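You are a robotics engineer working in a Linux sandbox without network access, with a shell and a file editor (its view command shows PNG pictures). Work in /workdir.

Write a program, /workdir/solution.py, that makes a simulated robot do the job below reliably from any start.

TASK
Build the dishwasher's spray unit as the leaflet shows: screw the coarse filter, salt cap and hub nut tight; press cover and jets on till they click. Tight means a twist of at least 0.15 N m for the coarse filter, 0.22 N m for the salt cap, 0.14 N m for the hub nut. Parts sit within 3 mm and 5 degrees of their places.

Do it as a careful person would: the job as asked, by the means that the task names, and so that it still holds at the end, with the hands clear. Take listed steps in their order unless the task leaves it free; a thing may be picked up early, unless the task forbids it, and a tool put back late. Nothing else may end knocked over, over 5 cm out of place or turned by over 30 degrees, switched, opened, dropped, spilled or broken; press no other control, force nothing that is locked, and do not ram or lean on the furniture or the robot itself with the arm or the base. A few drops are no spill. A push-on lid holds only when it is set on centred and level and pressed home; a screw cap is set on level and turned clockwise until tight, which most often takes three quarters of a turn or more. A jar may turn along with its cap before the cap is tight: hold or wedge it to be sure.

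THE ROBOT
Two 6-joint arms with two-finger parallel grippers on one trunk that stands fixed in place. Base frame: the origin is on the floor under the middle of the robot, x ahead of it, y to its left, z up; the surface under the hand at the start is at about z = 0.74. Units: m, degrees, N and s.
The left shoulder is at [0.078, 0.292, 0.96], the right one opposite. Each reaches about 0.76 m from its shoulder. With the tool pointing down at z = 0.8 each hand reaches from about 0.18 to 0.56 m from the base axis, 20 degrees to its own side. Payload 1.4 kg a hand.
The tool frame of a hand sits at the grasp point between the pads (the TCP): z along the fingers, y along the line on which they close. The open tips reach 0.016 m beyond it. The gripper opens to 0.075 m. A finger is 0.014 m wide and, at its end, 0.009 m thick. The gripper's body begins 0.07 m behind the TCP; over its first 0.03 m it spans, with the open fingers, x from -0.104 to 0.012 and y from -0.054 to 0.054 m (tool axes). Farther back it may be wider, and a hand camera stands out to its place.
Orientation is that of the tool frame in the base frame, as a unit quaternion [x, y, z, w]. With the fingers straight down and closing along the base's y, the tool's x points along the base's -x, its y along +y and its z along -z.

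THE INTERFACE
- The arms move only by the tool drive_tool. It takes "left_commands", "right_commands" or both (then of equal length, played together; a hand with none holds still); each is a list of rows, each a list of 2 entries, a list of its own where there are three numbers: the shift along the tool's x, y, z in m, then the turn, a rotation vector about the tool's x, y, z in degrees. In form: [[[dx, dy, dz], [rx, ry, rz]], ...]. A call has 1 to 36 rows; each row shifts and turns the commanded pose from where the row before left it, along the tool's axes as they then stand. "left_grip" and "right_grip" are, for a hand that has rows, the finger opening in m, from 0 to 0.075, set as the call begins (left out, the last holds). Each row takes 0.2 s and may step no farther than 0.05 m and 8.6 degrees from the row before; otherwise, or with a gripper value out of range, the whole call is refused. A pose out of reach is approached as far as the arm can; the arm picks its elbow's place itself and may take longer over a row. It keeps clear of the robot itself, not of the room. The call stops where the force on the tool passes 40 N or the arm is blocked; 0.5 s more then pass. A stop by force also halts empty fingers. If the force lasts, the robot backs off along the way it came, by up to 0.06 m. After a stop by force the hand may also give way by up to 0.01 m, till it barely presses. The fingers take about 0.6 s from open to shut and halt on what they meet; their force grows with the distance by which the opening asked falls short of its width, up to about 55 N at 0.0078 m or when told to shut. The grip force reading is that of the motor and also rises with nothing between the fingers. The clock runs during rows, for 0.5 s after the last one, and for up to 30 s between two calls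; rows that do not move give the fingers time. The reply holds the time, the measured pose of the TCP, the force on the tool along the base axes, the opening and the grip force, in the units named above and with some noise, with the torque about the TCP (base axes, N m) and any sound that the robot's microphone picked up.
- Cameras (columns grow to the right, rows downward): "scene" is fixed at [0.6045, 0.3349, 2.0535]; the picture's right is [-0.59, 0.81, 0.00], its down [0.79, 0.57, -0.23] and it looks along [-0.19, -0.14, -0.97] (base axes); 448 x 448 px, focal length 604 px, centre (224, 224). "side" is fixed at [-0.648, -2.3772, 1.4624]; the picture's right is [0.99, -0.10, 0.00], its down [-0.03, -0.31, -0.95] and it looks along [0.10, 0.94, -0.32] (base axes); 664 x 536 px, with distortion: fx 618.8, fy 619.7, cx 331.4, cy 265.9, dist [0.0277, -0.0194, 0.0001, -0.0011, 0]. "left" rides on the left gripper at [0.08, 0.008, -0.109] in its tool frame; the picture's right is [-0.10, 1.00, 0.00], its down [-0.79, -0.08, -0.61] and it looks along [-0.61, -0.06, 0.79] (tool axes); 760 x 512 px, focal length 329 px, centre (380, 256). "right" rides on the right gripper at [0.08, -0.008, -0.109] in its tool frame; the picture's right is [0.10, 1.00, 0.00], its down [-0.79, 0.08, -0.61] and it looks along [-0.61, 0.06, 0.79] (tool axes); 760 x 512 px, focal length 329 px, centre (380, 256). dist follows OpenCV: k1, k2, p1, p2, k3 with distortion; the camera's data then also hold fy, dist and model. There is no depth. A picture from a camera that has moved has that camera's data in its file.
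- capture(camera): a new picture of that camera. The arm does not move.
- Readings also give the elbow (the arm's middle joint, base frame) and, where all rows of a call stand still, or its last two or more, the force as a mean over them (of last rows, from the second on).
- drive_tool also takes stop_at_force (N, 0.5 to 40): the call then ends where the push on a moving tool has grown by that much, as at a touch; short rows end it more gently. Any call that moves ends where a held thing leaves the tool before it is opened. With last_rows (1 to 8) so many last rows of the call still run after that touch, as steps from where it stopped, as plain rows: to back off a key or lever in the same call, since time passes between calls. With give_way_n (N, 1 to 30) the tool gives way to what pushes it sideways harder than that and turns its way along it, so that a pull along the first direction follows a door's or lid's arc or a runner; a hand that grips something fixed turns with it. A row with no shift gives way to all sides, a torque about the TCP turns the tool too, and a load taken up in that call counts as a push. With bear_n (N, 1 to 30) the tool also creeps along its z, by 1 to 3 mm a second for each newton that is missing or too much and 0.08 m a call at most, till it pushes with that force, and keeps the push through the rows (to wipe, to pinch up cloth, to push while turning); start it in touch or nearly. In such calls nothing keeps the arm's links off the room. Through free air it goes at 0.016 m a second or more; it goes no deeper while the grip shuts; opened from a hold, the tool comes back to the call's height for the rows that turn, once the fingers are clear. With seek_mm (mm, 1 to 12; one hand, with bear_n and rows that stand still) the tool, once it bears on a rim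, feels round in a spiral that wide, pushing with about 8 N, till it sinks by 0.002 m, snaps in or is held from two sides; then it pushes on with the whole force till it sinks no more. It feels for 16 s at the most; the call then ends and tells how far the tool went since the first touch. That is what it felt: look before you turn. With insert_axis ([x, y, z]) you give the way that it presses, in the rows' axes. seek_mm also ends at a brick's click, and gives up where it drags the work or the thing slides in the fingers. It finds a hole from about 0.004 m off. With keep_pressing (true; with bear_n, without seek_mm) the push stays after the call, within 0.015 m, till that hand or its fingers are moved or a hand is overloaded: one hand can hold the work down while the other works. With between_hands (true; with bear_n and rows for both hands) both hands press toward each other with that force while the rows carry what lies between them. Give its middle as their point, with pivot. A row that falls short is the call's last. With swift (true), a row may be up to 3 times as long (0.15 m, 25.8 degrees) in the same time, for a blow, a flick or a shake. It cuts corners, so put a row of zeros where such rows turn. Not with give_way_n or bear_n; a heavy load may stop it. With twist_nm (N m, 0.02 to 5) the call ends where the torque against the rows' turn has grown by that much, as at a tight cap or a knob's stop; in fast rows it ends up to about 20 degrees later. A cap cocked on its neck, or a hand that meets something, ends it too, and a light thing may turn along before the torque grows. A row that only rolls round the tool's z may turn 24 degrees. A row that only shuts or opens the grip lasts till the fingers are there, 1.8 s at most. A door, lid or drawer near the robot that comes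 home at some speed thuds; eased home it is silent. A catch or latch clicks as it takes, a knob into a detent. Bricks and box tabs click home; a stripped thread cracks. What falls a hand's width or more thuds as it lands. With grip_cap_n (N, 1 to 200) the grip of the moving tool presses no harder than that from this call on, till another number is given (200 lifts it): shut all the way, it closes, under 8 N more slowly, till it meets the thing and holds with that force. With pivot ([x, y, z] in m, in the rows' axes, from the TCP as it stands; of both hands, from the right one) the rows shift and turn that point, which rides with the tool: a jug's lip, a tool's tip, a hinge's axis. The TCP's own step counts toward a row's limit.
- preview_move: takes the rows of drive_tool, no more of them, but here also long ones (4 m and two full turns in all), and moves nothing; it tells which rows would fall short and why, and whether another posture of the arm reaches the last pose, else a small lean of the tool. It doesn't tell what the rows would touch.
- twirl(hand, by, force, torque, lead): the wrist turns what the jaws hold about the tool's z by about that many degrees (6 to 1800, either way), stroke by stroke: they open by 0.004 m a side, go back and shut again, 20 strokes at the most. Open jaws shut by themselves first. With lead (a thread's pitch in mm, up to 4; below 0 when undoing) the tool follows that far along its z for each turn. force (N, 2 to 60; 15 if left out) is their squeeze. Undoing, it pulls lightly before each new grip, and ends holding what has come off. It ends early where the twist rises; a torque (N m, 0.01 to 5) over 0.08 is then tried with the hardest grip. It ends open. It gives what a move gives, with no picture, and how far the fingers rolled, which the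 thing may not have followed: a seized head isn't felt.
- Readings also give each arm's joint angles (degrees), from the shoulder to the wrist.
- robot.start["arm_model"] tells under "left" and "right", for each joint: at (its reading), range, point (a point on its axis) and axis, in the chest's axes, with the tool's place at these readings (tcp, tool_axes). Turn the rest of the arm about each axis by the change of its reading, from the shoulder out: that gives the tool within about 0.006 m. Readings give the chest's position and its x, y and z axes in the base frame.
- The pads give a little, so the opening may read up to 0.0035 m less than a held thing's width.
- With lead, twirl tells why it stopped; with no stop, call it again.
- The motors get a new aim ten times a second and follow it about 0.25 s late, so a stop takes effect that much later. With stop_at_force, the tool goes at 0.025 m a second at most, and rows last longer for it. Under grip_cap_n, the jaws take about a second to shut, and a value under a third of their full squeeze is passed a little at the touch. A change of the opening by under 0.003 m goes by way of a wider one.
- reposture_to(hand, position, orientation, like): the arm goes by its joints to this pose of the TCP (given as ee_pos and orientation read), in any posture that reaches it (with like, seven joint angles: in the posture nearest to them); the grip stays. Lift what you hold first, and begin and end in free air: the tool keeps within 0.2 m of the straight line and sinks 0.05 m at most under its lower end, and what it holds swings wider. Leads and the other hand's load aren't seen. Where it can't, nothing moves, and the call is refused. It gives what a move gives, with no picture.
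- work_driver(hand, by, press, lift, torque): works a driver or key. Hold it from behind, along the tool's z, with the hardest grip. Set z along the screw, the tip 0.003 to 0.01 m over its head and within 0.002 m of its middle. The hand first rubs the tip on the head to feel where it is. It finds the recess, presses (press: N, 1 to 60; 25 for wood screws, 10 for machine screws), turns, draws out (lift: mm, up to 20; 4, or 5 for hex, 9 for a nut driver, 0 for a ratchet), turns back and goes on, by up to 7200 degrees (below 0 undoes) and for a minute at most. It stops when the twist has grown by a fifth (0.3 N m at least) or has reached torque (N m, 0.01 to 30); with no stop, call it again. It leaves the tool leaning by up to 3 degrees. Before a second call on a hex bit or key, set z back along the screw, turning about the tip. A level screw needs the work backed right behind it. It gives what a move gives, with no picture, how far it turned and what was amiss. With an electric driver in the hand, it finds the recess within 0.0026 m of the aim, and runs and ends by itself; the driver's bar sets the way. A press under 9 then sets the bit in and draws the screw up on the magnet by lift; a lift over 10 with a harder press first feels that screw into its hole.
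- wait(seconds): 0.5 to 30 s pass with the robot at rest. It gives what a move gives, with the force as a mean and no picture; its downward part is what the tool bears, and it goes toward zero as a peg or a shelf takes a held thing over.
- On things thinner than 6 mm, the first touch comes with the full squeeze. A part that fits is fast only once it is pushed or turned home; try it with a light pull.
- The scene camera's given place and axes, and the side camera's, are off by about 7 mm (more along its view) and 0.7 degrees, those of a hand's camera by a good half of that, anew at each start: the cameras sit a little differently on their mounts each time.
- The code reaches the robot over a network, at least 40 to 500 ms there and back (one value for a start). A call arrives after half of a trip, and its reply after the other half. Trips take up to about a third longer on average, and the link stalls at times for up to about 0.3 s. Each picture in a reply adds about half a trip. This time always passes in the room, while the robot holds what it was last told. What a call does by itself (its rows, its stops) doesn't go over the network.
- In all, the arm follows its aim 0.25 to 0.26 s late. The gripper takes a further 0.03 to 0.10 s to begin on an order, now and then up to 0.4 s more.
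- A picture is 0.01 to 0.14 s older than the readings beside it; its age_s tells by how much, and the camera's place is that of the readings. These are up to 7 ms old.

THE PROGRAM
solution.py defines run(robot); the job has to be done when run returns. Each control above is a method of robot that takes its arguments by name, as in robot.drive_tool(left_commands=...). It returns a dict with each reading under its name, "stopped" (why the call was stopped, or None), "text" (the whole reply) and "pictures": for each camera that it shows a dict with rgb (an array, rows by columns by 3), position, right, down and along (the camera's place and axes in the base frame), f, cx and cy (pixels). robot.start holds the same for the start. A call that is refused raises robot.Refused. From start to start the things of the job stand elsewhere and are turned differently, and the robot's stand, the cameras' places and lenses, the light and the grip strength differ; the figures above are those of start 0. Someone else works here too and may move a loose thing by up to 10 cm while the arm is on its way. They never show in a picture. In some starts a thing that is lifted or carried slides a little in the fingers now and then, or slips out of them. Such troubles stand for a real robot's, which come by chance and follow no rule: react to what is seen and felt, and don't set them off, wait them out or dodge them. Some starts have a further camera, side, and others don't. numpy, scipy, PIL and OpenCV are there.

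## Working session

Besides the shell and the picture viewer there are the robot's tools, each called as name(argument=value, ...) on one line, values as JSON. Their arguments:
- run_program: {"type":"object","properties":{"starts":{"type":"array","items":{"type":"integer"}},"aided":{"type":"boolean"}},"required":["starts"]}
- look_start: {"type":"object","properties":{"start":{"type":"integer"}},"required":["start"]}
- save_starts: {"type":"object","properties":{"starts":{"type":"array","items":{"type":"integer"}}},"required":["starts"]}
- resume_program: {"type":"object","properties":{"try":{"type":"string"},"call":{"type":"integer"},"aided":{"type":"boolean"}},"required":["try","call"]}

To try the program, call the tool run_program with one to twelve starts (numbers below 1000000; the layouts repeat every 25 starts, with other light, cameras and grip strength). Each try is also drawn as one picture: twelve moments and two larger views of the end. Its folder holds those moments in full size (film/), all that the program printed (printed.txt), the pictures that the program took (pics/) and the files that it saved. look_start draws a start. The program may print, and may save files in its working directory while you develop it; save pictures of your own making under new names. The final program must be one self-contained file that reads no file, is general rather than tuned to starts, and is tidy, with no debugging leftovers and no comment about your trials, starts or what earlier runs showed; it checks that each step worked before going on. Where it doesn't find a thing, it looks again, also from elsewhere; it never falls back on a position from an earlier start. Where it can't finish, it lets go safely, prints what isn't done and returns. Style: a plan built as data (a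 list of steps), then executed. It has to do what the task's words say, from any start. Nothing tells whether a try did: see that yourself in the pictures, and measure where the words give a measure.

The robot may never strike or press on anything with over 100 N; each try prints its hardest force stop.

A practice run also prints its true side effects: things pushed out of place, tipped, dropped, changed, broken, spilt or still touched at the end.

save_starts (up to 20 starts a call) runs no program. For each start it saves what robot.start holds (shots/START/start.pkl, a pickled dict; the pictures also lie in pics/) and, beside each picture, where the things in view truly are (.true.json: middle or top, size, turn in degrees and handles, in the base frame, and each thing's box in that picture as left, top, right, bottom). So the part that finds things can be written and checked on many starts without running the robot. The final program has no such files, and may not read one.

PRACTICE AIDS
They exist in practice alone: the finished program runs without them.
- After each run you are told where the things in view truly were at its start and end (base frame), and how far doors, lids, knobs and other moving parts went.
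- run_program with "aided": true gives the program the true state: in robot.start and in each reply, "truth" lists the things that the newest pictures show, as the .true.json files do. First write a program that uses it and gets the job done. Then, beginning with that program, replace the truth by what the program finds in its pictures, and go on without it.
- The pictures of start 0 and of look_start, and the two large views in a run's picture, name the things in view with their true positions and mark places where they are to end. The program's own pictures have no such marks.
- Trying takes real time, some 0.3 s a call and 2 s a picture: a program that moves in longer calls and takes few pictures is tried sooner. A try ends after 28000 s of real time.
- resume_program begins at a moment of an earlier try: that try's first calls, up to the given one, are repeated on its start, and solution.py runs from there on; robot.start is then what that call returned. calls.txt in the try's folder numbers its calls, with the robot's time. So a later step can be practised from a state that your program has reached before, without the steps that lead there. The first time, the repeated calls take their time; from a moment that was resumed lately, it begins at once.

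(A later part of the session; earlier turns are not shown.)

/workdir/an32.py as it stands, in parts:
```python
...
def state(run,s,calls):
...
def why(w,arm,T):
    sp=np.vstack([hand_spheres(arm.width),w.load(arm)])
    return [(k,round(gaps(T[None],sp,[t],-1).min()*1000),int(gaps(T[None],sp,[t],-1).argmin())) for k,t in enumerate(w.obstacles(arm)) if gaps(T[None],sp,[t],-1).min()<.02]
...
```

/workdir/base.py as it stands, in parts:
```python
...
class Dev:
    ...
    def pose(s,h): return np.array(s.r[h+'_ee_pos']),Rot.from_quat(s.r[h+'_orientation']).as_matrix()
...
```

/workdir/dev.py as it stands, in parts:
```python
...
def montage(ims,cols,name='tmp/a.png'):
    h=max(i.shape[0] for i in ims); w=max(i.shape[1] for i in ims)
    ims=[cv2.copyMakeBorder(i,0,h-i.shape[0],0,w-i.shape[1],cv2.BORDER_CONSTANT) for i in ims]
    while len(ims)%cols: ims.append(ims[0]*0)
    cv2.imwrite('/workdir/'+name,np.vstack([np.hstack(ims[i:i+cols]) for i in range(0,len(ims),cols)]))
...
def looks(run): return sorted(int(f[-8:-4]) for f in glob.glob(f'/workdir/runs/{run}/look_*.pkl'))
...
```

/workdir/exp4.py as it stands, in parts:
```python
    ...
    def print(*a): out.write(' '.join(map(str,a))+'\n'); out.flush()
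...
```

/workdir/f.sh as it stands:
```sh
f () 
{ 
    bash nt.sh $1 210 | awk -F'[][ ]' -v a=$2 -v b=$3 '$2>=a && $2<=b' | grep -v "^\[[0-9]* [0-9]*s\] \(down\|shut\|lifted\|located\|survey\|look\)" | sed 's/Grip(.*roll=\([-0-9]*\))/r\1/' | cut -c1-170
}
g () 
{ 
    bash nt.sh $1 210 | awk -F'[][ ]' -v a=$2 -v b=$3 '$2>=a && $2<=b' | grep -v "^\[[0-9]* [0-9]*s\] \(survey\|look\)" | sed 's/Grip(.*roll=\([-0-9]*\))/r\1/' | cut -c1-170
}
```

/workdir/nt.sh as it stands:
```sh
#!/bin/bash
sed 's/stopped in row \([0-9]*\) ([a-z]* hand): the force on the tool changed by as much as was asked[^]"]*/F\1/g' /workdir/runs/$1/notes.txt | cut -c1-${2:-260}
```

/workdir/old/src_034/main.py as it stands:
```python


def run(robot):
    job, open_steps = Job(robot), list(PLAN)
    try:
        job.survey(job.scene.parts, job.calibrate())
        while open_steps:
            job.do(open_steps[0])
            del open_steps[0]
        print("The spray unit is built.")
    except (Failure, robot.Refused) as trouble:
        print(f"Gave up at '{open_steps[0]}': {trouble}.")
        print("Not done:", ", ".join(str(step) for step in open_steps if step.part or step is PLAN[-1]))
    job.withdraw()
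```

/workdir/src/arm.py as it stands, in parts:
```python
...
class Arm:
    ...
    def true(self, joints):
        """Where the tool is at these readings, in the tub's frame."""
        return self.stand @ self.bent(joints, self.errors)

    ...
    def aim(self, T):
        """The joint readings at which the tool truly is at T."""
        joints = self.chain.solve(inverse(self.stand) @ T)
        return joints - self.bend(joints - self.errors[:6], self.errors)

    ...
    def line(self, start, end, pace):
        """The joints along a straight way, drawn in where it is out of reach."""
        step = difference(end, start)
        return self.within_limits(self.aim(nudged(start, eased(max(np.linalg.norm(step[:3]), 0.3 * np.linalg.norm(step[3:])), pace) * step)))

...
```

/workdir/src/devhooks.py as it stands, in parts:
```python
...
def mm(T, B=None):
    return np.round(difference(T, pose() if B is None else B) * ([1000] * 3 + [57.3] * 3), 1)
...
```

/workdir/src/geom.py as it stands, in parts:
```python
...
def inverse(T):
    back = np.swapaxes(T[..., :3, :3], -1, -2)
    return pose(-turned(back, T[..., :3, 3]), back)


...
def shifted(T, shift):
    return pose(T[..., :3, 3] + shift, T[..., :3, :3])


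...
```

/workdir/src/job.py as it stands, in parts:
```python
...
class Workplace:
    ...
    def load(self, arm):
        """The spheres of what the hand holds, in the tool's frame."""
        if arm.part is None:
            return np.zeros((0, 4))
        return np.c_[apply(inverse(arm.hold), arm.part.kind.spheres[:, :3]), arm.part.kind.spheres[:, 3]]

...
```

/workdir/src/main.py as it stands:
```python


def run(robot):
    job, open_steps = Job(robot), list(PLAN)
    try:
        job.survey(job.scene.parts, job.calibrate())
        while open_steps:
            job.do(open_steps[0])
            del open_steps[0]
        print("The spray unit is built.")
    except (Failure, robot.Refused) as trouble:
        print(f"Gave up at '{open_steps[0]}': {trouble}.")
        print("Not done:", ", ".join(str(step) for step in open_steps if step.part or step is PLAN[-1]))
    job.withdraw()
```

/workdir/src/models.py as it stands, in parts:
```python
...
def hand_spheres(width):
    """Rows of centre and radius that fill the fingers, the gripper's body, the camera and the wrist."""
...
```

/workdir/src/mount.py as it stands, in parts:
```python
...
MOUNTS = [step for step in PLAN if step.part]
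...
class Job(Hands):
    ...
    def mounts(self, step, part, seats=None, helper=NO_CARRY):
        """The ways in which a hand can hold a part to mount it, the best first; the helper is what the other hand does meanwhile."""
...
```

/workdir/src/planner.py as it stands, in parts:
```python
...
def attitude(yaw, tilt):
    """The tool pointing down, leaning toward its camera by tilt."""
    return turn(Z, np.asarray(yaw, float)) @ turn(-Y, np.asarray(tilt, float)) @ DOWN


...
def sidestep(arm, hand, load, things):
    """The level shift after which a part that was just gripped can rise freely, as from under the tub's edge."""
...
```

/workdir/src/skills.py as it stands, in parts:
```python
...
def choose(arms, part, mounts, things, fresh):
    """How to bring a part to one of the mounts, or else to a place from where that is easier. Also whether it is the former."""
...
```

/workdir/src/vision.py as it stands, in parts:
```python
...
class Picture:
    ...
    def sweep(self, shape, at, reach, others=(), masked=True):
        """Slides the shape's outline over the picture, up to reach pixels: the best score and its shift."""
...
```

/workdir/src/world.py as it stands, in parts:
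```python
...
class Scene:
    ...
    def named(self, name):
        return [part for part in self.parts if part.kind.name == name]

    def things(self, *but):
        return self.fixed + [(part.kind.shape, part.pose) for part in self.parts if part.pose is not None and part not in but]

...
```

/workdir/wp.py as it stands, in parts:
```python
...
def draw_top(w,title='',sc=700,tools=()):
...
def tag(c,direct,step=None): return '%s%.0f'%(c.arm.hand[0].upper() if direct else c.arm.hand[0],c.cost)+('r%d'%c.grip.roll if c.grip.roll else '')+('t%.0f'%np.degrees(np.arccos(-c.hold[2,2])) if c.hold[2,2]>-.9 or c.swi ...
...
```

View /workdir/tmp/a.png

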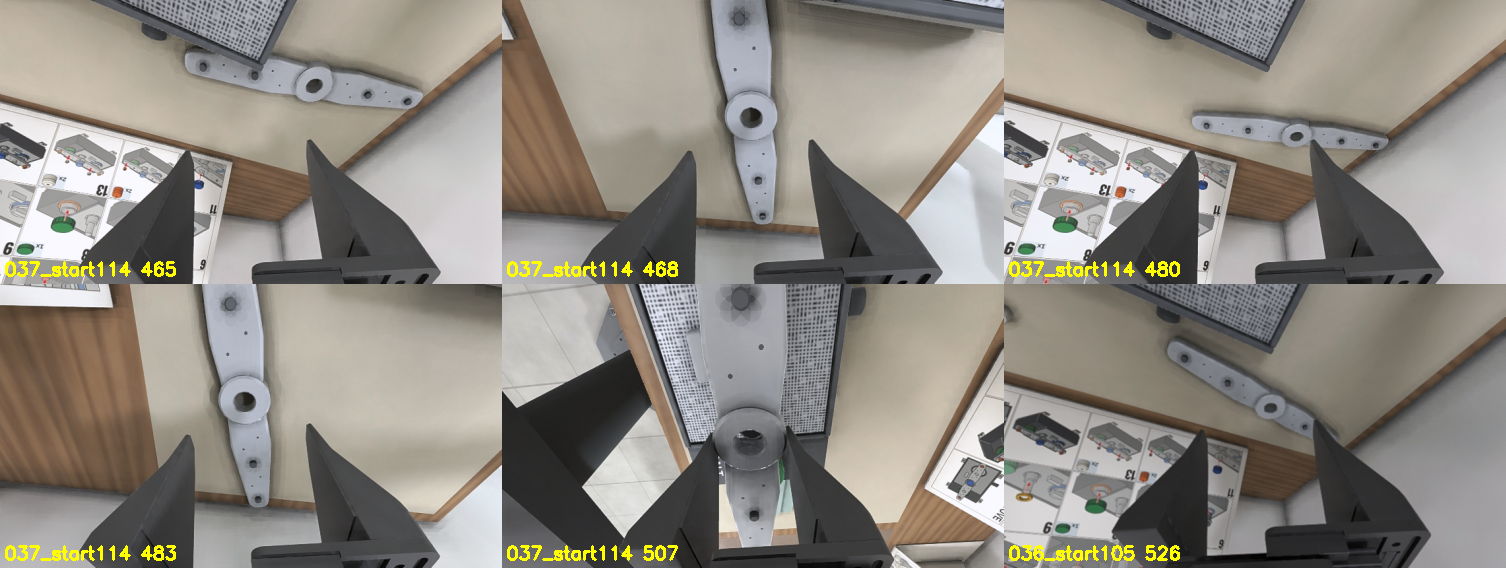

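```bash
cd /workdir; . f.sh; g 037_start113 105 175 | grep -v "down\|shut"; g 037_start123 205 260 | grep -v "down\|shut"; g 037_start112 365 400;  cat > an56.py <<'E'
from an32 import *
ims=[]
for run,s,c0,name in ('037_start113',13,120,'mesh plate'),('037_start123',23,222,'fine filter'):
    w,arm=state(run,s,[c for c in looks(run) if c<=c0]); part=w.scene.named(name)[0]; step=[m for m in MOUNTS if m.part==name][0]
    for a in w.arms:
        if a is not arm: a.joints=a.aim(inverse(w.calibration.tub)@pose((.24,a.side*.365,1.03),attitude(a.side*20,0)))
    ims.append(draw_top(w,run))
    c,direct=choose(w.arms,part,w.mounts(step,part),w.scene.things(part),True); print(tag(c,direct),mm(c.source),mm(c.target),mm(c.hold))
    arm=c.arm; arm.joints=arm.aim(c.source@c.hold); arm.part,arm.hold,arm.width=part,c.hold,c.grip.width; part.pose=None
    sh=sidestep(arm,hand_spheres(arm.width),w.load(arm),w.scene.things()); print(sh)
    arm.joints=arm.aim(shifted(c.source@c.hold,sh+.03*Z))
    goal=shifted(c.target,.03*Z)@c.hold
    print(arm.joints,arm.aim(goal),why(w,arm,arm.tool),why(w,arm,goal))
    for h in 0.05,.1,.15:
        a,b=(shifted(T,max(0,h-T[2,3])*Z) for T in (arm.tool,goal)); print(h,[why(w,arm,T) for T in arm.true(arm.line(arm.tool,a,.03))][-2:],[why(w,arm,T) for T in arm.true(arm.sweep(a,b,.1))])
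montage(ims,2)
E
python3 an56.py
```

```text
[105 225s] presented [-0.3 -0.1 10.2  0.1  0.   0.1]
[106 227s] lowered 8 ['heard: snap', "F7"] [-0.2  0.3  0.6  0.2 -0.1 -0. ] [-0.3, 1.4, -0.7]
[111 232s] base 0.97 196 [-0.2 -0.3  0.3 -0.1 -0.  -0. ]
[111 232s] mounted 0.98 65 [ 0.7 -0.9  0.6  0.   0.1  0. ]
[111 232s] ===== mesh plate 9.9 left r0 tilt 0 0 [ 33.3 276.4   0.    0.   -0.   35.2] [-89. 280.   0.]
[116 244s] located mesh plate [-0.5 -1.7  0.4  0.  -0.  -0.4]
[122 253s] lifted 0.0115 [0. 0. 0.] []
[122 253s] FAILURE lay mesh plate no free way for the left hand
[128 267s] in hand 0.90 142 / 0.88 138 [-0.7 -0.7 -0.1  0.2 -0.2  0. ] [-0.6 -0.7 -0.2  0.2 -0.2  0. ]
[130 271s] aside ["F7"] [-0.2  1.5  0.8  0.1 -0.4  0.3]
[134 277s] ===== mesh plate 9.9 left r0 tilt 0 0 [ 10.8 281.5   0.    0.    0.    0.3] [-89. 280.   0.]
[137 283s] located mesh plate [-0.3 -1.8  0.4  0.  -0.  -0.1]
[144 293s] lifted 0.0112 [0. 0. 0.] []
[144 293s] FAILURE lay mesh plate no free way for the left hand
[148 303s] in hand 0.87 136 / 0.87 136 [-0.9 -0.6 -0.5 -0.  -0.   0.3] [-0.9 -0.6 -0.5 -0.  -0.   0.3]
[150 307s] aside ["F7"] [-0.1 -0.3  0.9 -0.2 -0.1 -0. ]
[154 313s] ===== mesh plate 14.3 left r0 tilt 20 0 [ 30.9 279.7   0.    0.    0.   -0. ] [ 0. 50. 78.]
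[157 320s] located mesh plate [ 0.2  0.2  1.1 -0.  -0.   0.1]
[166 332s] lifted 0.0112 [0. 0. 0.] []
[170 341s] in hand 0.88 159 / 0.88 159 [-0.3 -0.8  0.3 -0.1 -0.   0.2] [-0.3 -0.8  0.3 -0.1 -0.   0.2]
[170 341s] base 0.00 0 [0. 0. 0. 0. 0. 0.]
[175 348s] presented [ 0.3 -0.1 25.8 -0.1 -0.1 -0.1]
[209 424s] base 0.85 136 [ 0.2 -0.4  0.   0.   0.   0.1]
[209 424s] mounted 0.80 78 [-0.1  1.1 -0.9 -2.4  0.5 -0.4]
[209 424s] ===== fine filter 11.3 right r0 tilt 34 0 [ 265.8 -277.5    0.    -0.    -0.     6. ] [-91. 220.   0.]
[213 446s] located fine filter [-0.8  7.3  0.   0.  -0.   0. ]
[224 462s] lifted 0.0546 [0. 0. 0.] []
[224 462s] FAILURE lay fine filter no free way for the right hand
[229 472s] in hand 0.92 87 / 0.92 87 [-1.4  0.1 -0.8 -0.1 -0.1 -0. ] [-1.4  0.1 -1.  -0.1 -0.1  0. ]
[231 476s] aside ["F3"] [-2.5 -1.8  2.3 -0.1  0.9 -0.2]
[235 482s] ===== fine filter 13.2 right r0 tilt 29 0 [ 226.7 -341.8    0.     0.     0.    -0.2] [-91. 200.   0.]
[238 486s] located fine filter [-0.3  2.3 -0.   0.  -0.   0. ]
[253 505s] lifted 0.0544 [0. 0. 0.] []
[258 521s] in hand 0.96 93 / 0.96 93 [-1.2  0.3  0.1 -0.2  0.2 -0. ] [-1.3  0.3  0.2 -0.2  0.2 -0. ]
[260 525s] aside ["F3"] [ 0.  -1.6  6.6  0.1  0.   0. ]
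[365 697s] lowered 12 ["F9"] [-1.7  1.1  9.6  0.4  0.2 -0.2] [-2.5, -2.1, 0.4]
[366 698s] felt 0.001 [ 0.7  0.9  5.9  0.1 -0.3  0.3] [-0.6, 0.1, 1.7]
[367 702s] felt 0.0015 [-0.4  1.9  6.3 -0.1 -0.3  0.2] [5.1, 2.9, 1.1]
[368 707s] felt 0.002 [ 0.4  0.2  5.7  0.3 -0.1  0.1] [0.3, 0.2, 2.3]
[369 711s] felt 0.003 [ 0.2  0.5  6.5  0.2  0.2 -0.4] [2.2, 1.3, 2.0]
[370 715s] felt None [ 0.5 -0.6  6.5  0.2 -0.1  0.1] [5.6, 3.8, 0.9]
[375 720s] in hand 0.87 75 / 0.85 73 [-0.1  0.   0.1 -0.3 -0.3 -0. ] [-0.3  0.   0.3 -0.7 -0.9 -0. ]
[375 720s] base 0.96 136 [-0.7 -0.2 -0.4 -0.1  0.   0.1]
[386 731s] presented [ 0.7  0.2 21.2  0.  -0.  -0.1]
[387 733s] felt 0.001 [ 0.4  0.7  3.3 -0.1 -0.2  0.1] [0.5, -0.2, -0.9]
[388 737s] felt 0.0015 [ 0.6  0.4  3.1  0.1 -0.3 -0. ] [5.2, 4.1, 0.2]
[389 742s] felt 0.002 [ 0.9 -0.1  3.   0.   0.1  0.1] [0.8, -0.1, -0.2]
[390 746s] felt 0.003 [ 0.4  0.4  2.   0.  -0.  -0.2] [1.5, 0.7, -0.8]
[391 748s] lowered 8 ["F8"] [-0.8  0.   9.7  0.5  0.2 -0.4] [-2.2, -1.2, 0.1]
[392 750s] lowered 12 ["F9"] [-1.   0.3 10.6  1.   0.4 -0.5] [-1.3, -1.5, -0.4]
[393 752s] felt 0.001 [ 0.3  0.4  5.4 -0.6 -0.4  0.3] [3.0, 0.1, 0.1]
[394 756s] felt 0.0015 [ 0.6  0.7  5.2 -0.  -0.4  0.1] [0.5, 0.5, 1.3]
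[395 760s] felt 0.002 [ 0.5  0.4  5.1  0.  -0.3  0.1] [2.3, 0.5, 2.6]
[396 764s] felt 0.003 [ 0.4  0.4  5.4  0.1  0.3 -0.1] [3.0, 2.2, 1.0]
[397 769s] felt None [ 0.1  0.5  5.6 -0.  -0.1 -0.3] [5.8, 3.7, 2.0]
[397 769s] FAILURE lay salt seal it does not go home
l10 [ 33.3 276.4   0.    0.   -0.   35.2] [-89. 280.   0.   0.   0. 168.] [ 10. -36.  21.   0. 180.   0.]
[0. 0. 0.]
[-25.8   34.91 103.97  38.84  91.55  14.23] [-63.57  10.89 140.62  26.07  91.95 109.27] [(0, 11, 75), (1, 10, 194)] [(1, 9, 48), (3, 9, 178)]
0.05 [[(0, 11, 75), (1, 10, 194)]] [[(0, 8, 75), (1, 6, 194)], [(0, 4, 75), (1, 2, 194)], [(0, 8, 75), (1, 11, 194)], [(0, 10, 169), (1, -1, 48)], [(0, -1, 182), (1, -14, 48), (3, 15, 190)], [(0, 12, 182), (1, -8, 48), (3, 7, 191)], [(1, 3, 48), (3, 8, 191)], [(1, 9, 48), (3, 9, 178)]]
0.1 [[(0, 12, 75), (1, 10, 194)], [(0, 13, 75), (1, 10, 194)]] [[(0, 11, 75), (1, 6, 194)], [(0, 9, 75), (1, 2, 194)], [(0, 14, 75), (1, 11, 194)], [(0, 16, 169), (1, -1, 48)], [(0, 7, 182), (1, -13, 48), (3, 10, 190)], [(0, 16, 182), (1, -8, 48), (3, -7, 191)], [(1, 3, 48), (3, -16, 192)], [(1, 9, 48), (3, -21, 192)]]
0.15 [[(1, 10, 194)], [(1, 10, 194)]] [[(1, 6, 194)], [(1, 2, 194)], [(1, 11, 194)], [(1, 0, 48)], [(1, -13, 48), (3, 18, 190)], [(1, -8, 48), (3, 8, 191)], [(1, 3, 48), (3, 5, 193)], [(1, 9, 48), (3, 4, 194)]]
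r11t34 [ 265.8 -277.5    0.    -0.    -0.     6. ] [-90.8 220.    0.    0.    0.   72. ] [ -6.2   0.   74.2   0.  146.    0. ]
[0. 0. 0.]
[ 4.94 58.94 50.79 31.65 88.48 -0.22] [65.26 61.14 45.6  34.26 84.63 -4.51] [] []
0.05 [[]] [[(2, 15, 135)], [(2, 11, 103), (14, 14, 123)], [(7, -7, 127)], [(7, -9, 75)], [(5, 20, 119)], [(0, -25, 123), (1, -13, 75), (4, -4, 125)], [(0, -25, 91), (4, -4, 81)], [(0, 2, 75), (4, 10, 77)], [], []]
0.1 [[]] [[(2, 15, 135)], [(2, 11, 103), (14, 14, 123)], [(7, -7, 127)], [(7, -9, 75)], [(5, 20, 119)], [(0, -25, 123), (1, -13, 75), (4, -4, 125)], [(0, -25, 91), (4, -4, 81)], [(0, 2, 75), (4, 10, 77)], [], []]
0.15 [[], []] [[], [], [], [], [], [(0, -3, 127), (4, 0, 123)], [(0, -4, 123), (4, 0, 107)], [(0, 5, 75), (4, 11, 75)], [], []]
```

View /workdir/tmp/a.png

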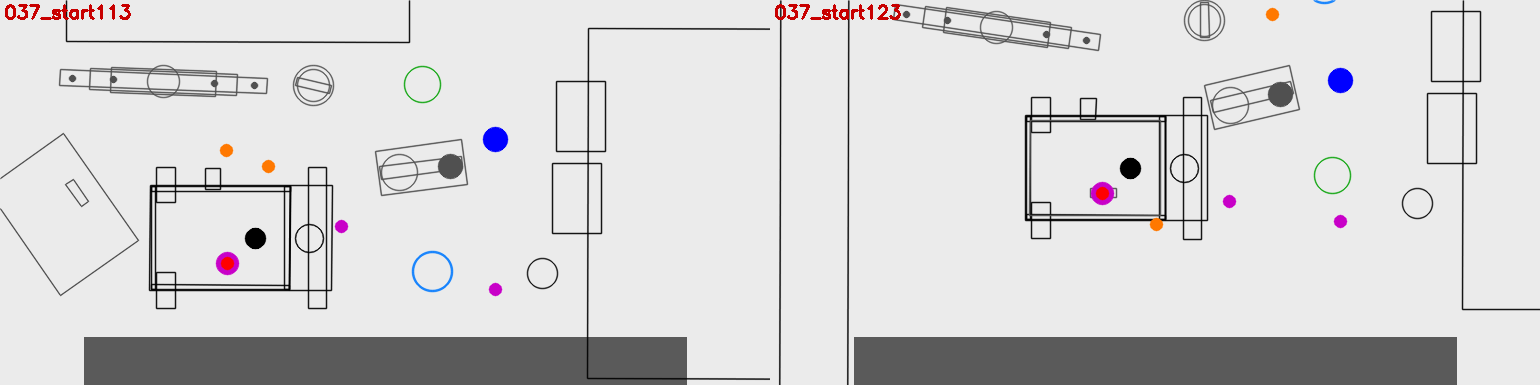

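```bash
cd /workdir; cat src/ORDER; wc -l src/*.py; cat mk.sh; ls; ls runs | tail -30
```

```text
geom shape models parts vision arm world planner job skills mount
   290 src/arm.py
    51 src/devhooks.py
    81 src/geom.py
   136 src/job.py
    14 src/main.py
    75 src/models.py
   426 src/mount.py
   154 src/parts.py
   146 src/planner.py
   104 src/shape.py
   294 src/skills.py
   258 src/vision.py
    80 src/world.py
  2109 total
#!/bin/bash
# mk.sh [tail.py] : development build
cd /workdir; (for m in $(cat src/ORDER) devhooks; do cat src/$m.py; done; cat src/main.py; echo; echo "_run = run
def run(robot): _run(Counting(robot, robot.start))"; for f in "$@"; do cat $f; done) > solution.py; python3 -m py_compile solution.py
__pycache__
an1.py
an10.py
an11.py
an12.py
an13.py
an14.py
an15.py
an16.py
an17.py
an18.py
an19.py
an2.py
an20.py
an21.py
an22.py
an23.py
an24.py
an25.py
an26.py
an27.py
an28.py
an29.py
an3.py
an30.py
an31.py
an32.py
an33.py
an34.py
an35.py
an36.py
an37.py
an38.py
an39.py
an4.py
an40.py
an41.py
an42.py
an43.py
an44.py
an45.py
an46.py
an47.py
an48.py
an49.py
an5.py
an50.py
an51.py
an52.py
an53.py
an54.py
an55.py
an56.py
an6.py
an7.py
an8.py
an9.py
ba0.py
ba1.py
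base.py
cal0.py
dev.py
ed.py
exp1.py
exp10.py
exp11.py
exp12.py
exp13.py
exp14.py
exp15.py
exp2.py
exp3.py
exp4.py
exp5.py
exp6.py
exp7.py
exp8.py
exp9.py
f.sh
grip0.py
grip1.py
hgt.py
ins.py
kin.py
last.py
mk.sh
mont.py
mv.py
nt.sh
old
ov.py
pics
pos.py
refine.py
runs
shape_old.py
shots
solution.py
src
start0
stat1.py
stat2.py
stiff0.py
t_arm.py
t_tub.py
tmp
truth.py
vt.py
wp.py
wpa.sh
034_start7
034_start9
035_start13
035_start2
035_start24
035_start7
036_start100
036_start101
036_start103
036_start104
036_start105
036_start106
036_start108
036_start110
036_start116
036_start117
036_start120
036_start122
037_start102
037_start107
037_start109
037_start111
037_start112
037_start113
037_start114
037_start115
037_start118
037_start119
037_start121
037_start123
```

```bash
cd /workdir; cat src/geom.py src/shape.py src/models.py src/parts.py
```

```text
import re
from dataclasses import dataclass, replace
from functools import cached_property, lru_cache
from itertools import product

import cv2
import numpy as np
from scipy.optimize import least_squares
from scipy.spatial.transform import Rotation

# ---------------------------------------------------------------- poses (4 x 4 matrices)

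X, Y, Z = np.eye(3)


def unit(v):
    return v / (np.linalg.norm(v, axis=-1, keepdims=True) + 1e-12)


def dot(a, b):
    return np.sum(a * b, -1)


def rot(vector):
    """The rotation matrices of rotation vectors in radians."""
    return Rotation.from_rotvec(np.array(vector, float).reshape(-1, 3)).as_matrix().reshape(np.shape(vector) + (3,))


def turn(axis, degrees):
    return rot(axis * np.radians(degrees)[..., None])


def rotvec(matrix):
    return Rotation.from_matrix(matrix).as_rotvec()


def turned(rotation, vector):
    return (rotation @ np.asarray(vector, float)[..., None])[..., 0]


def angle_about(axis, a, b):
    """The degrees by which a has to turn about the axis to point like b."""
    return np.degrees(np.arctan2(dot(axis, np.cross(a, b)), dot(a, b) - dot(a, axis) * dot(b, axis)))


def pose(position=(0, 0, 0), rotation=np.eye(3)):
    T = np.zeros(np.broadcast_shapes(np.shape(position)[:-1], rotation.shape[:-2]) + (4, 4))
    T[..., :3, :3], T[..., :3, 3], T[..., 3, 3] = rotation, position, 1
    return T


def inverse(T):
    back = np.swapaxes(T[..., :3, :3], -1, -2)
    return pose(-turned(back, T[..., :3, 3]), back)


def apply(T, points):
    """The points as a pose carries them; for many poses, all of the points for each."""
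    return np.asarray(points) @ np.swapaxes(T[..., :3, :3], -1, -2) + (T[:3, 3] if T.ndim == 2 else T[:, None, :3, 3])


def nudged(T, step):
    """T shifted by step[:3] and turned about its own origin by step[3:], along the outer axes."""
    return pose(T[..., :3, 3] + step[..., :3], rot(step[..., 3:]) @ T[..., :3, :3])


def difference(A, B):
    """The step that nudges B into A."""
    return np.concatenate([A[..., :3, 3] - B[..., :3, 3], rotvec(A[..., :3, :3] @ np.swapaxes(B[..., :3, :3], -1, -2))], -1)


def shifted(T, shift):
    return pose(T[..., :3, 3] + shift, T[..., :3, :3])


def heading(T):
    return np.degrees(np.arctan2(T[1, 0], T[0, 0]))


def wrap(degrees, period=360.0):
    return (degrees + period / 2) % period - period / 2


# ---------------------------------------------------------------- shapes of things

# A cue weighs lightness, red against green and yellow against blue so that a thing stands out from its ground.
ANY, LIGHT, DARK, GREY = (0, 0, 0), (1, 0, 0), (-1, 0, 0), (0, -0.5, -2)


class Shape:
    """A thing as a camera sees it: points along its edges, and solids that hide what lies behind.

    An edge point has a tangent, the normals of its two faces, the radius of its rounding and a cue. It
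    counts where it is part of the outline or, if it is a crease, wherever one of its faces is seen.
    """

    def __init__(self, boxes=(), tubes=()):
        self.edges = np.zeros((0, 17))
        self.boxes, self.tubes = [np.array(box) for box in boxes], list(tubes)

    @cached_property
    def bounds(self):
        corners = np.vstack(self.boxes + [[(x - r, y - r, low), (x + r, y + r, high)] for x, y, _, r, low, high in self.tubes] + [self.edges[:, :3]])
        return np.array([corners.min(0), corners.max(0)])

    def edge(self, points, tangent, one, other, bevel=0.0, cue=ANY, crease=False):
        rows = np.zeros((len(points), 17))
        rows[:, 0:3] = points - bevel * (np.asarray(one) + other)
        rows[:, 3:6], rows[:, 6:9], rows[:, 9:12], rows[:, 12:] = tangent, one, other, (bevel, crease, *cue)
        self.edges = np.vstack([self.edges, rows])

    def circle(self, centre, radius, face=1, hole=False, count=48, **look):
        """The upper (face 1) or lower (face -1) rim of an upright cylinder or hole."""
        angles = (np.arange(count) + 0.5) * 2 * np.pi / count
        out = np.c_[np.cos(angles), np.sin(angles), np.zeros(count)]
        self.edge(centre + radius * out, np.cross(Z, out), face * Z, -out if hole else out, **look)

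    def line(self, start, end, one, other, count=20, **look):
        start, end = np.array(start), np.array(end)
        self.edge(start + np.linspace(0.06, 0.94, count)[:, None] * (end - start), unit(end - start), one, other, **look)

    def cylinder(self, radius, low, high, xy=(0, 0), bore=0.0, bevel=0.0005, cue=ANY, count=48, foot=True):
        self.circle((*xy, high), radius, count=count, bevel=bevel, cue=cue)
        if foot:
            self.circle((*xy, low), radius, face=-1, count=count, bevel=bevel, cue=cue)
        heights = np.linspace(low, high, 3 + min(10, int(count * (high - low) / (6 * radius))))[1:-1]
        for side in (1, -1):
            self.edge([(*xy, z) for z in heights], side * Z, np.zeros(3), np.zeros(3), bevel=radius, cue=cue)
        self.tubes.append((*xy, bore, radius, low, high))
        return self

    def block(self, low, high, count=10, **look):
        corners = np.array([low, high])
        for a, b, c in ((0, 1, 2), (1, 2, 0), (2, 0, 1)):
            for i, j in ((0, 0), (0, 1), (1, 0), (1, 1)):
                ends = corners.copy()
                ends[:, b], ends[:, c] = corners[i, b], corners[j, c]
                self.line(*ends, (2 * i - 1) * np.eye(3)[b], (2 * j - 1) * np.eye(3)[c],
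                          count=int(count * np.ptp(ends[:, a]) / np.ptp(corners, axis=0).max() + 0.5), **look)
        self.boxes.append(corners)

    def outline(self, eye):
        """The edge points as they lie for an eye there, the way out of the thing at each, and which of them show."""
        core, tangent, one, other = np.hsplit(self.edges[:, :12], 4)
        bevel = self.edges[:, 12:13]
        ray = core - eye
        across = ray - np.sum(ray * tangent, 1, keepdims=True) * tangent
        out = unit(np.cross(tangent, ray))
        flank = ~one.any(1)
        fronts = (np.sum(one * ray, 1) < 0).astype(int) + (np.sum(other * ray, 1) < 0)
        creased = (fronts == 2) & (self.edges[:, 13] > 0)
        out *= np.where(flank | (np.sum(out * np.where(creased[:, None], other, one + other), 1) > 0), 1, -1)[:, None]
        sine = np.clip(bevel / (np.linalg.norm(across, axis=1, keepdims=True) + 1e-9), 0, 0.99)
        lean = np.where(creased[:, None], unit(one + other), out * np.sqrt(1 - sine ** 2) - unit(across) * sine)
        return core + bevel * lean, out, flank | (fronts == 1) | creased

    def hides(self, eye, points, margin=0.0):
        """Which of the points the thing's solids hide from the eye."""
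        ray = points - eye
        ray = np.where(np.abs(ray) < 1e-9, 1e-9, ray)
        hidden = np.zeros(len(points), bool)
        for low, high in self.boxes:
            a, b = (low - margin - eye) / ray, (high + margin - eye) / ray
            hidden |= np.maximum(np.minimum(a, b).max(1), 0) < np.minimum(np.maximum(a, b).min(1), 1)
        for x, y, bore, radius, low, high in self.tubes:
            a, b = (low - margin - eye[2]) / ray[:, 2], (high + margin - eye[2]) / ray[:, 2]
            enter, leave = np.maximum(np.minimum(a, b), 0), np.minimum(np.maximum(a, b), 1)
            offset, flat = eye[:2] - (x, y), ray[:, :2]
            nearest = np.clip(-(flat @ offset) / np.sum(flat * flat, 1), enter, leave)
            near, first, last = (np.linalg.norm(offset + t[:, None] * flat, axis=1) for t in (nearest, enter, leave))
            hidden |= (enter < leave) & (near < radius + margin) & (np.maximum(first, last) > bore - margin)
        return hidden

    def distance(self, points):
        """How far each point lies outside the thing's solids."""
        points, nearest = np.ascontiguousarray(points.T), np.inf
        for low, high in self.boxes:
            beyond = np.maximum(low[:, None] - points, points - high[:, None])
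            nearest = np.minimum(nearest, np.sqrt(np.sum(np.maximum(beyond, 0) ** 2, 0)) + np.minimum(beyond.max(0), 0))
        for x, y, _, radius, low, high in self.tubes:
            side = np.sqrt((points[0] - x) ** 2 + (points[1] - y) ** 2) - radius
            end = np.maximum(low - points[2], points[2] - high)
            outside = np.sqrt(np.maximum(side, 0) ** 2 + np.maximum(end, 0) ** 2)
            nearest = np.minimum(nearest, outside + np.minimum(np.maximum(side, end), 0))
        return nearest


# The tub's frame stands on the bench under the post, with y toward the sump. Each part's frame is under its middle.
BENCH = 0.74
NECK, SUMP, DRAIN = (0, -0.078), (0, 0.095), (-0.036, 0.040)
BELLY, FLOOR, DECK, RIM, NECK_TOP, SHOULDER, POST_TOP = 0.020, 0.056, 0.075, 0.0815, 0.0935, 0.098, 0.132
PEGS = (0.130, 0.072)


def tub_shape():
    shape, side, near, step, far = Shape(), 0.075, -0.110, -0.050, 0.150
    for s in (1, -1):
        shape.line((s * side, near, DECK), (s * side, step - 0.003, DECK), Z, s * X, 12, cue=DARK)
        shape.line((s * side, step, RIM), (s * side, far, RIM), Z, s * X, 36, cue=DARK, bevel=0.0027)
        shape.line((s * side, near, BELLY), (s * side, near, DECK), -Y, s * X, 6, cue=DARK)
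        shape.boxes.append(np.sort([(s * 0.0735, step, BELLY), (s * 0.067, far - 0.0015, RIM - 0.0015)], axis=0))
    shape.line((-side, near, DECK), (side, near, DECK), Z, -Y, 28, cue=DARK)
    shape.line((-side, far, RIM), (side, far, RIM), Z, Y, 28, cue=DARK, bevel=0.0027)
    shape.boxes += [np.array(box) for box in (
        ((-side, near, BELLY), (side, step, DECK)), ((-side, step, BELLY), (side, far, FLOOR)),
        ((-0.0735, step, BELLY), (0.0735, step + 0.008, RIM - 0.0015)),
        ((-0.0735, far - 0.008, BELLY), (0.0735, far - 0.0015, RIM - 0.0015)))]
    shape.cylinder(0.0201, DECK, NECK_TOP, NECK, bevel=0.0017, cue=LIGHT, foot=False)
    shape.circle((*NECK, NECK_TOP), 0.016, hole=True, crease=True, cue=LIGHT)
    shape.cylinder(0.014, FLOOR, SHOULDER, bevel=0.0015, cue=LIGHT, foot=False, count=32)
    shape.cylinder(0.009, SHOULDER - 0.003, POST_TOP, bevel=0.0007, cue=LIGHT, foot=False, count=32)
    shape.circle((*SUMP, FLOOR), 0.0284, hole=True, crease=True, cue=LIGHT)
    shape.circle((*DRAIN, FLOOR), 0.0095, hole=True, crease=True, cue=LIGHT, count=24)
    return shape


TIP = 0.016   # from the grasp point to the fingertips
# One finger's outline as its own camera sees it, in the tool's frame with the fingers shut.
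FINGER = np.array([(-44.0, 1.65, -28), (-7.8, -0.2, 15), (4.7, 0.1, 16.3), (5.6, 2.6, 16), (5.7, 7.3, -11.3), (6.4, 22.8, -50)]) / 1000


def finger_corners(width, side):
    return (FINGER + (0, width / 2, 0)) * (1, side, 1)


def fingers_shape(width):
    shape = Shape()
    for side in (1, -1):
        corners = finger_corners(width, side)
        for start, end, count in zip(corners, corners[1:], (13, 4, 1, 8, 12)):
            points = start + np.arange(1, count + 1)[:, None] / (count + 2 if count > 12 else count + 1) * (end - start)
            shape.edge(points, side * unit(end - start), np.zeros(3), np.zeros(3), cue=DARK)
    return shape


def hand_spheres(width):
    """Rows of centre and radius that fill the fingers, the gripper's body, the camera and the wrist."""
    finger = [(x, r, z, r) for z, r, xs in (
        (10.5, 4.5, (-7, -2.5, 2.5)), (3, 4.7, (-17, -7, 2.3)), (-6, 5.5, (-29, -14, 1.5)),
        (-17, 8, (-41, -21, -1)), (-30, 10.5, (-57, -39, -21, -3)), (-46, 12, (-75, -52, -28, -5))) for x in xs]
    edge = [(2.5, y, z, 4) for y, z in ((12, -23), (15.5, -36), (18.5, -47), (21, -58))]
    finger = np.array(finger + edge) + (0, 500 * width, 0, 0)
    body = [(x, y, -74, 17) for x in np.linspace(-91, -1, 5) for y in np.linspace(-41, 41, 4)]
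    behind = [(82, -10, -104, 20), (82, 10, -104, 20), (84, 0, -126, 24), (40, 0, -125, 24), (-44, 0, -135, 64), (-44, 0, -195, 60), (-44, 0, -255, 60)]
    return np.vstack([finger, finger * (1, -1, 1, 1), body, behind]) / 1000


TUB = tub_shape()
HAND = Shape([((-0.11, -0.06, -0.3), (0.1, 0.06, -0.05)), ((-0.07, -0.045, -0.05), (0.01, 0.045, TIP))])   # as the other hand must avoid it
# What else stands around the tub: its feet and hose, the wall, the next kit, and the leaflet, which leans away.
FIXTURES = Shape(
    boxes=[((-0.101, -0.102, 0), (0.101, -0.076, 0.007)), ((-0.101, 0.114, 0), (-0.05, 0.141, 0.007)), ((0.05, 0.114, 0), (0.101, 0.141, 0.007)),
           ((0.07, 0.049, 0.024), (0.100, 0.071, 0.046)), ((-1, 0.402, 0), (0.6, 0.5, 1)), ((0.008, -0.495, 0), (0.108, -0.425, 0.08)),
           ((-0.2, -0.9, 0), (0.3, -0.475, 0.08)), ((0.125, -0.5, 0), (0.225, -0.43, 0.02))],
    tubes=[(-0.05, -0.41, 0, 0.021, 0, 0.05)])
LEAFLET = Shape(boxes=[((0, -0.22, -0.05), (0.3, 0.27, 0.33))]), pose((0.280, 0, 0), turn(Y, 34.0))
BENCH_EDGE = -0.131   # along x
AREA = (-0.19, -0.46), (0.30, 0.40)
# The robot's trunk in its base frame: a slab, a mast and the feet of both arms.
TRUNK = Shape(boxes=[((-0.08, -0.43, 0.795), (0.1665, 0.43, 0.865))], tubes=[(x, y, 0, 0.055, 0.86, 1.2) for x, y in ((0, 0), (0.06, 0.3), (0.06, -0.3))])


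# ---------------------------------------------------------------- the parts

RED, ORANGE, YELLOW, GREEN, BLUE = (0, 1, 0), (0, 0.5, 0.5), (0, 0, 0.9), (0, -1, 0), (0, -0.3, -0.8)
STEEL = (0.35, -0.4, -1.8)


def knob_shape(radius, height, bevel, cue):
    return Shape().cylinder(radius, 0, height, bevel=bevel, cue=cue)


def ring_shape(radius, bore, height, cue):
    shape = Shape().cylinder(radius, 0, height, bore=bore, cue=cue)
    shape.circle((0, 0, height), bore, hole=True, cue=cue)
    shape.circle((0, 0, 0), bore, hole=True, face=-1, cue=cue)
    return shape


CUP, CUP_BORE = "fine filter", 0.0247   # it is open at both ends


def fine_filter_shape():
    shape = Shape().cylinder(0.0282, 0.052, 0.0657, bore=CUP_BORE, bevel=0.0001, cue=BLUE, count=64)
    shape.circle((0, 0, 0.0657), CUP_BORE, hole=True, cue=BLUE)
    shape.circle((0, 0, 0), 0.0282, face=-1, cue=BLUE)
    shape.tubes.append((0, 0, 0.024, 0.0275, 0, 0.052))
    return shape


def coarse_filter_shape():
    shape = Shape().cylinder(0.0281, 0.040, 0.045, cue=STEEL, count=64).cylinder(0.0224, 0, 0.040, count=32)
    shape.circle((0, 0, 0.045), 0.0181, hole=True, crease=True, cue=LIGHT, count=32)
    shape.block((-0.0246, -0.006, 0.045), (0.0246, 0.006, 0.0557), count=16, bevel=0.0012)
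    return shape


PLATE_HOLES, PLATE_HANDLE = ((-0.0452, 0.0292), (0.0502, 0.0152)), np.array([(-0.0072, -0.0424, 0.003), (0.031, -0.0292, 0.0187)])


def plate_shape():
    shape = Shape()
    shape.block((-0.0932, -0.0682, 0), (0.0932, 0.0682, 0.003), count=40, cue=GREY)
    shape.boxes.clear()
    for x, radius in PLATE_HOLES:
        shape.circle((x, 0, 0.003), radius, hole=True, crease=True, cue=STEEL)
    shape.block(*PLATE_HANDLE, count=10, bevel=0.001)
    shape.boxes.append(np.array([(-0.093, -0.068, 0), (0.093, 0.068, 0.002)]))
    return shape


BLADE = ((0.022, 0.0503, 0.140), (0.0186, 0.0208, 0.0126))
BLADE_TOP, HUB_TOP, PEG_TOP = 0.013, 0.016, 0.018


def spray_arm_shape():
    shape = Shape().cylinder(0.023, 0, HUB_TOP, bore=0.0094, bevel=0.002)
    shape.circle((0, 0, HUB_TOP), 0.0094, hole=True, crease=True, cue=LIGHT, count=32)
    for end in (1, -1):
        for peg in PEGS:
            shape.cylinder(0.00385, BLADE_TOP, PEG_TOP, (end * peg, 0), bevel=0.0003, cue=DARK, count=12)
        for side, (height, face) in product((1, -1), ((BLADE_TOP, Z), (0.003, -Z))):
            corners = np.c_[np.transpose(BLADE) * (end, side), [height] * 3]
            for a, b, count in zip(corners, corners[1:], (5, 18)):
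                shape.line(a, b, face, unit(np.cross(b - a, Z)) * -end * side, count, bevel=0.001)
        shape.line((end * 0.1492, -0.004, BLADE_TOP), (end * 0.1492, 0.004, BLADE_TOP), Z, end * X, 3, bevel=0.001)
    shape.boxes += [np.array([(-x, -y, 0.003), (x, y, BLADE_TOP - 0.001)]) for x, y in ((0.148, 0.011), (0.105, 0.015), (0.075, 0.018))]
    return shape


REST_TOP = 0.014


def rest_shape():
    shape = Shape()
    shape.block((-0.062, -0.032, 0), (0.062, 0.032, 0.004), count=24, cue=STEEL)
    shape.boxes.append(np.array([(-0.059, -0.009, 0), (0.059, 0.009, REST_TOP)]))
    return shape


@dataclass(frozen=True)
class Grip:
    """The fingers close on this width, over a point of the part and with their tips at a height above its foot."""
    width: float
    height: float
    yaws: tuple = ()      # of the tool against the part; none if any will do
    xy: tuple = (0, 0)
    mounts: bool = True   # False if it only serves to fetch the part
    risk: float = 0       # its cost against the plainest grip
    roll: float = 0       # by which the fingers' line slopes till the part has lined up with them

    @property
    def opening(self):
        return self.width + max(0.007, 0.18 * self.width)


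@dataclass(frozen=True)
class Kind:
    name: str
    shape: Shape
    paint: tuple      # red against green, yellow against blue, and the tolerance, as shares of the brightness
    face: float       # the height of what is seen from above
    grips: tuple      # the plainest first
    period: int = 0   # the turn after which the part looks the same; 0 if it is round

    @cached_property
    def radius(self):
        return np.hypot(*self.shape.outline(100 * Z)[0][:, :2].T).max()

    @cached_property
    def fetch_grips(self):
        """All grips; for a round part also those off its middle, those at its top, and those with one finger higher than the other."""
        plain, grips = self.grips[-1], list(self.grips)
        if plain.yaws:
            return grips
        heights = [plain.height] + [self.face - 0.007] * bool(self.face > plain.height + 0.011)
        for height, (aside, risk) in product(heights, ((0, 0), (0.003, 3), (-0.003, 5), (-0.005 - self.radius / 5, 14))):
            if aside or height > plain.height:
                grips.append(replace(plain, height=height, xy=(aside, 0), risk=plain.risk + risk + 5 * (height > plain.height)))
        for roll in 7, -7, 15, -15, 23, -23:
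            sine = abs(np.sin(np.radians(roll)))
            low, high = 0.001 + (plain.opening / 2 + 0.004) * sine, self.face - 0.0045 - plain.width / 2 * sine
            if low <= high:
                grips.append(replace(plain, height=float(np.clip(plain.height, low, high)), roll=roll, risk=3 + abs(roll) / 2))
        return grips

    @cached_property
    def spheres(self):
        """Rows of centre and radius that roughly fill the part."""
        step = min(0.008, self.radius / 2)
        across = np.arange(-int(self.radius / step), int(self.radius / step) + 1)[::1 if self.radius < 0.02 else 2] * step
        grid = np.stack(np.meshgrid(across, across, np.arange(step, 0.07, 2 * step)), -1).reshape(-1, 3)
        grid = grid[self.shape.distance(grid) < step * 0.9]
        return np.c_[grid, np.full(len(grid), step)]


WHITE_PAINT, STEEL_PAINT, ORANGE_PAINT, BLUE_PAINT = (-0.004, -0.009, 0.07), (-0.012, -0.026, 0.036), (0.22, 0.24, 0.1), (-0.10, -0.26, 0.1)
ACROSS, ALONG = (0, 180), (90, 270, 70, 110, 250, 290)
BLADE_GRIPS = tuple(grip for end in (1, -1) for grip in (
    Grip(0.0077, BLADE_TOP + 0.0005, ALONG, (end * PEGS[1], 0), False, 5), Grip(0.0275, 0.003, ACROSS, (end * 0.13, 0), False, 10)))
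KINDS = {kind.name: kind for kind in (
    Kind("mesh plate", plate_shape(), STEEL_PAINT, 0.003, (Grip(0.012, 0.005, ACROSS, (0.010, -0.036)), Grip(0.038, 0.005, (90, 270), (0.012, -0.036), risk=3)), 360),
    Kind("spray arm", spray_arm_shape(), STEEL_PAINT, BLADE_TOP, (Grip(0.046, 0.004, ACROSS), *BLADE_GRIPS), 180),
    Kind("washer rest", rest_shape(), (-0.038, -0.003, 0.036), 0.004, (), 180),
    Kind("fine filter", fine_filter_shape(), BLUE_PAINT, 0.066, (Grip(0.056, 0.057),)),
    Kind("coarse filter", coarse_filter_shape(), STEEL_PAINT, 0.046, (Grip(0.012, 0.0475, ACROSS), Grip(0.056, 0.034, mounts=False, risk=3)), 180),
    Kind("salt cap", knob_shape(0.026, 0.020, 0.0024, GREEN), (-0.26, 0.03, 0.1), 0.020, (Grip(0.052, 0.005),)),
    Kind("salt seal", ring_shape(0.026, 0.021, 0.005, ORANGE), ORANGE_PAINT, 0.005, (Grip(0.052, 0.0005),)),
    Kind("bearing washer", ring_shape(0.017, 0.010, 0.006, YELLOW), (0.065, 0.28, 0.09), 0.006, (Grip(0.034, 0.0005),)),
    Kind("hub nut", knob_shape(0.0165, 0.018, 0.0024, BLUE), BLUE_PAINT, 0.018, (Grip(0.033, 0.004),)),
    Kind("pump cover", knob_shape(0.016, 0.016, 0.0018, ANY), WHITE_PAINT, 0.016, (Grip(0.032, 0.004),)),
    Kind("drain valve", knob_shape(0.009, 0.022, 0.002, RED), (0.37, 0.21, 0.08), 0.022, (Grip(0.018, 0.014),)),
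    Kind("orange jet", knob_shape(0.008, 0.016, 0.0018, ORANGE), ORANGE_PAINT, 0.016, (Grip(0.016, 0.004),)),
    Kind("white jet", knob_shape(0.008, 0.013, 0.0015, ANY), WHITE_PAINT, 0.013, (Grip(0.016, 0.003),)))}
```

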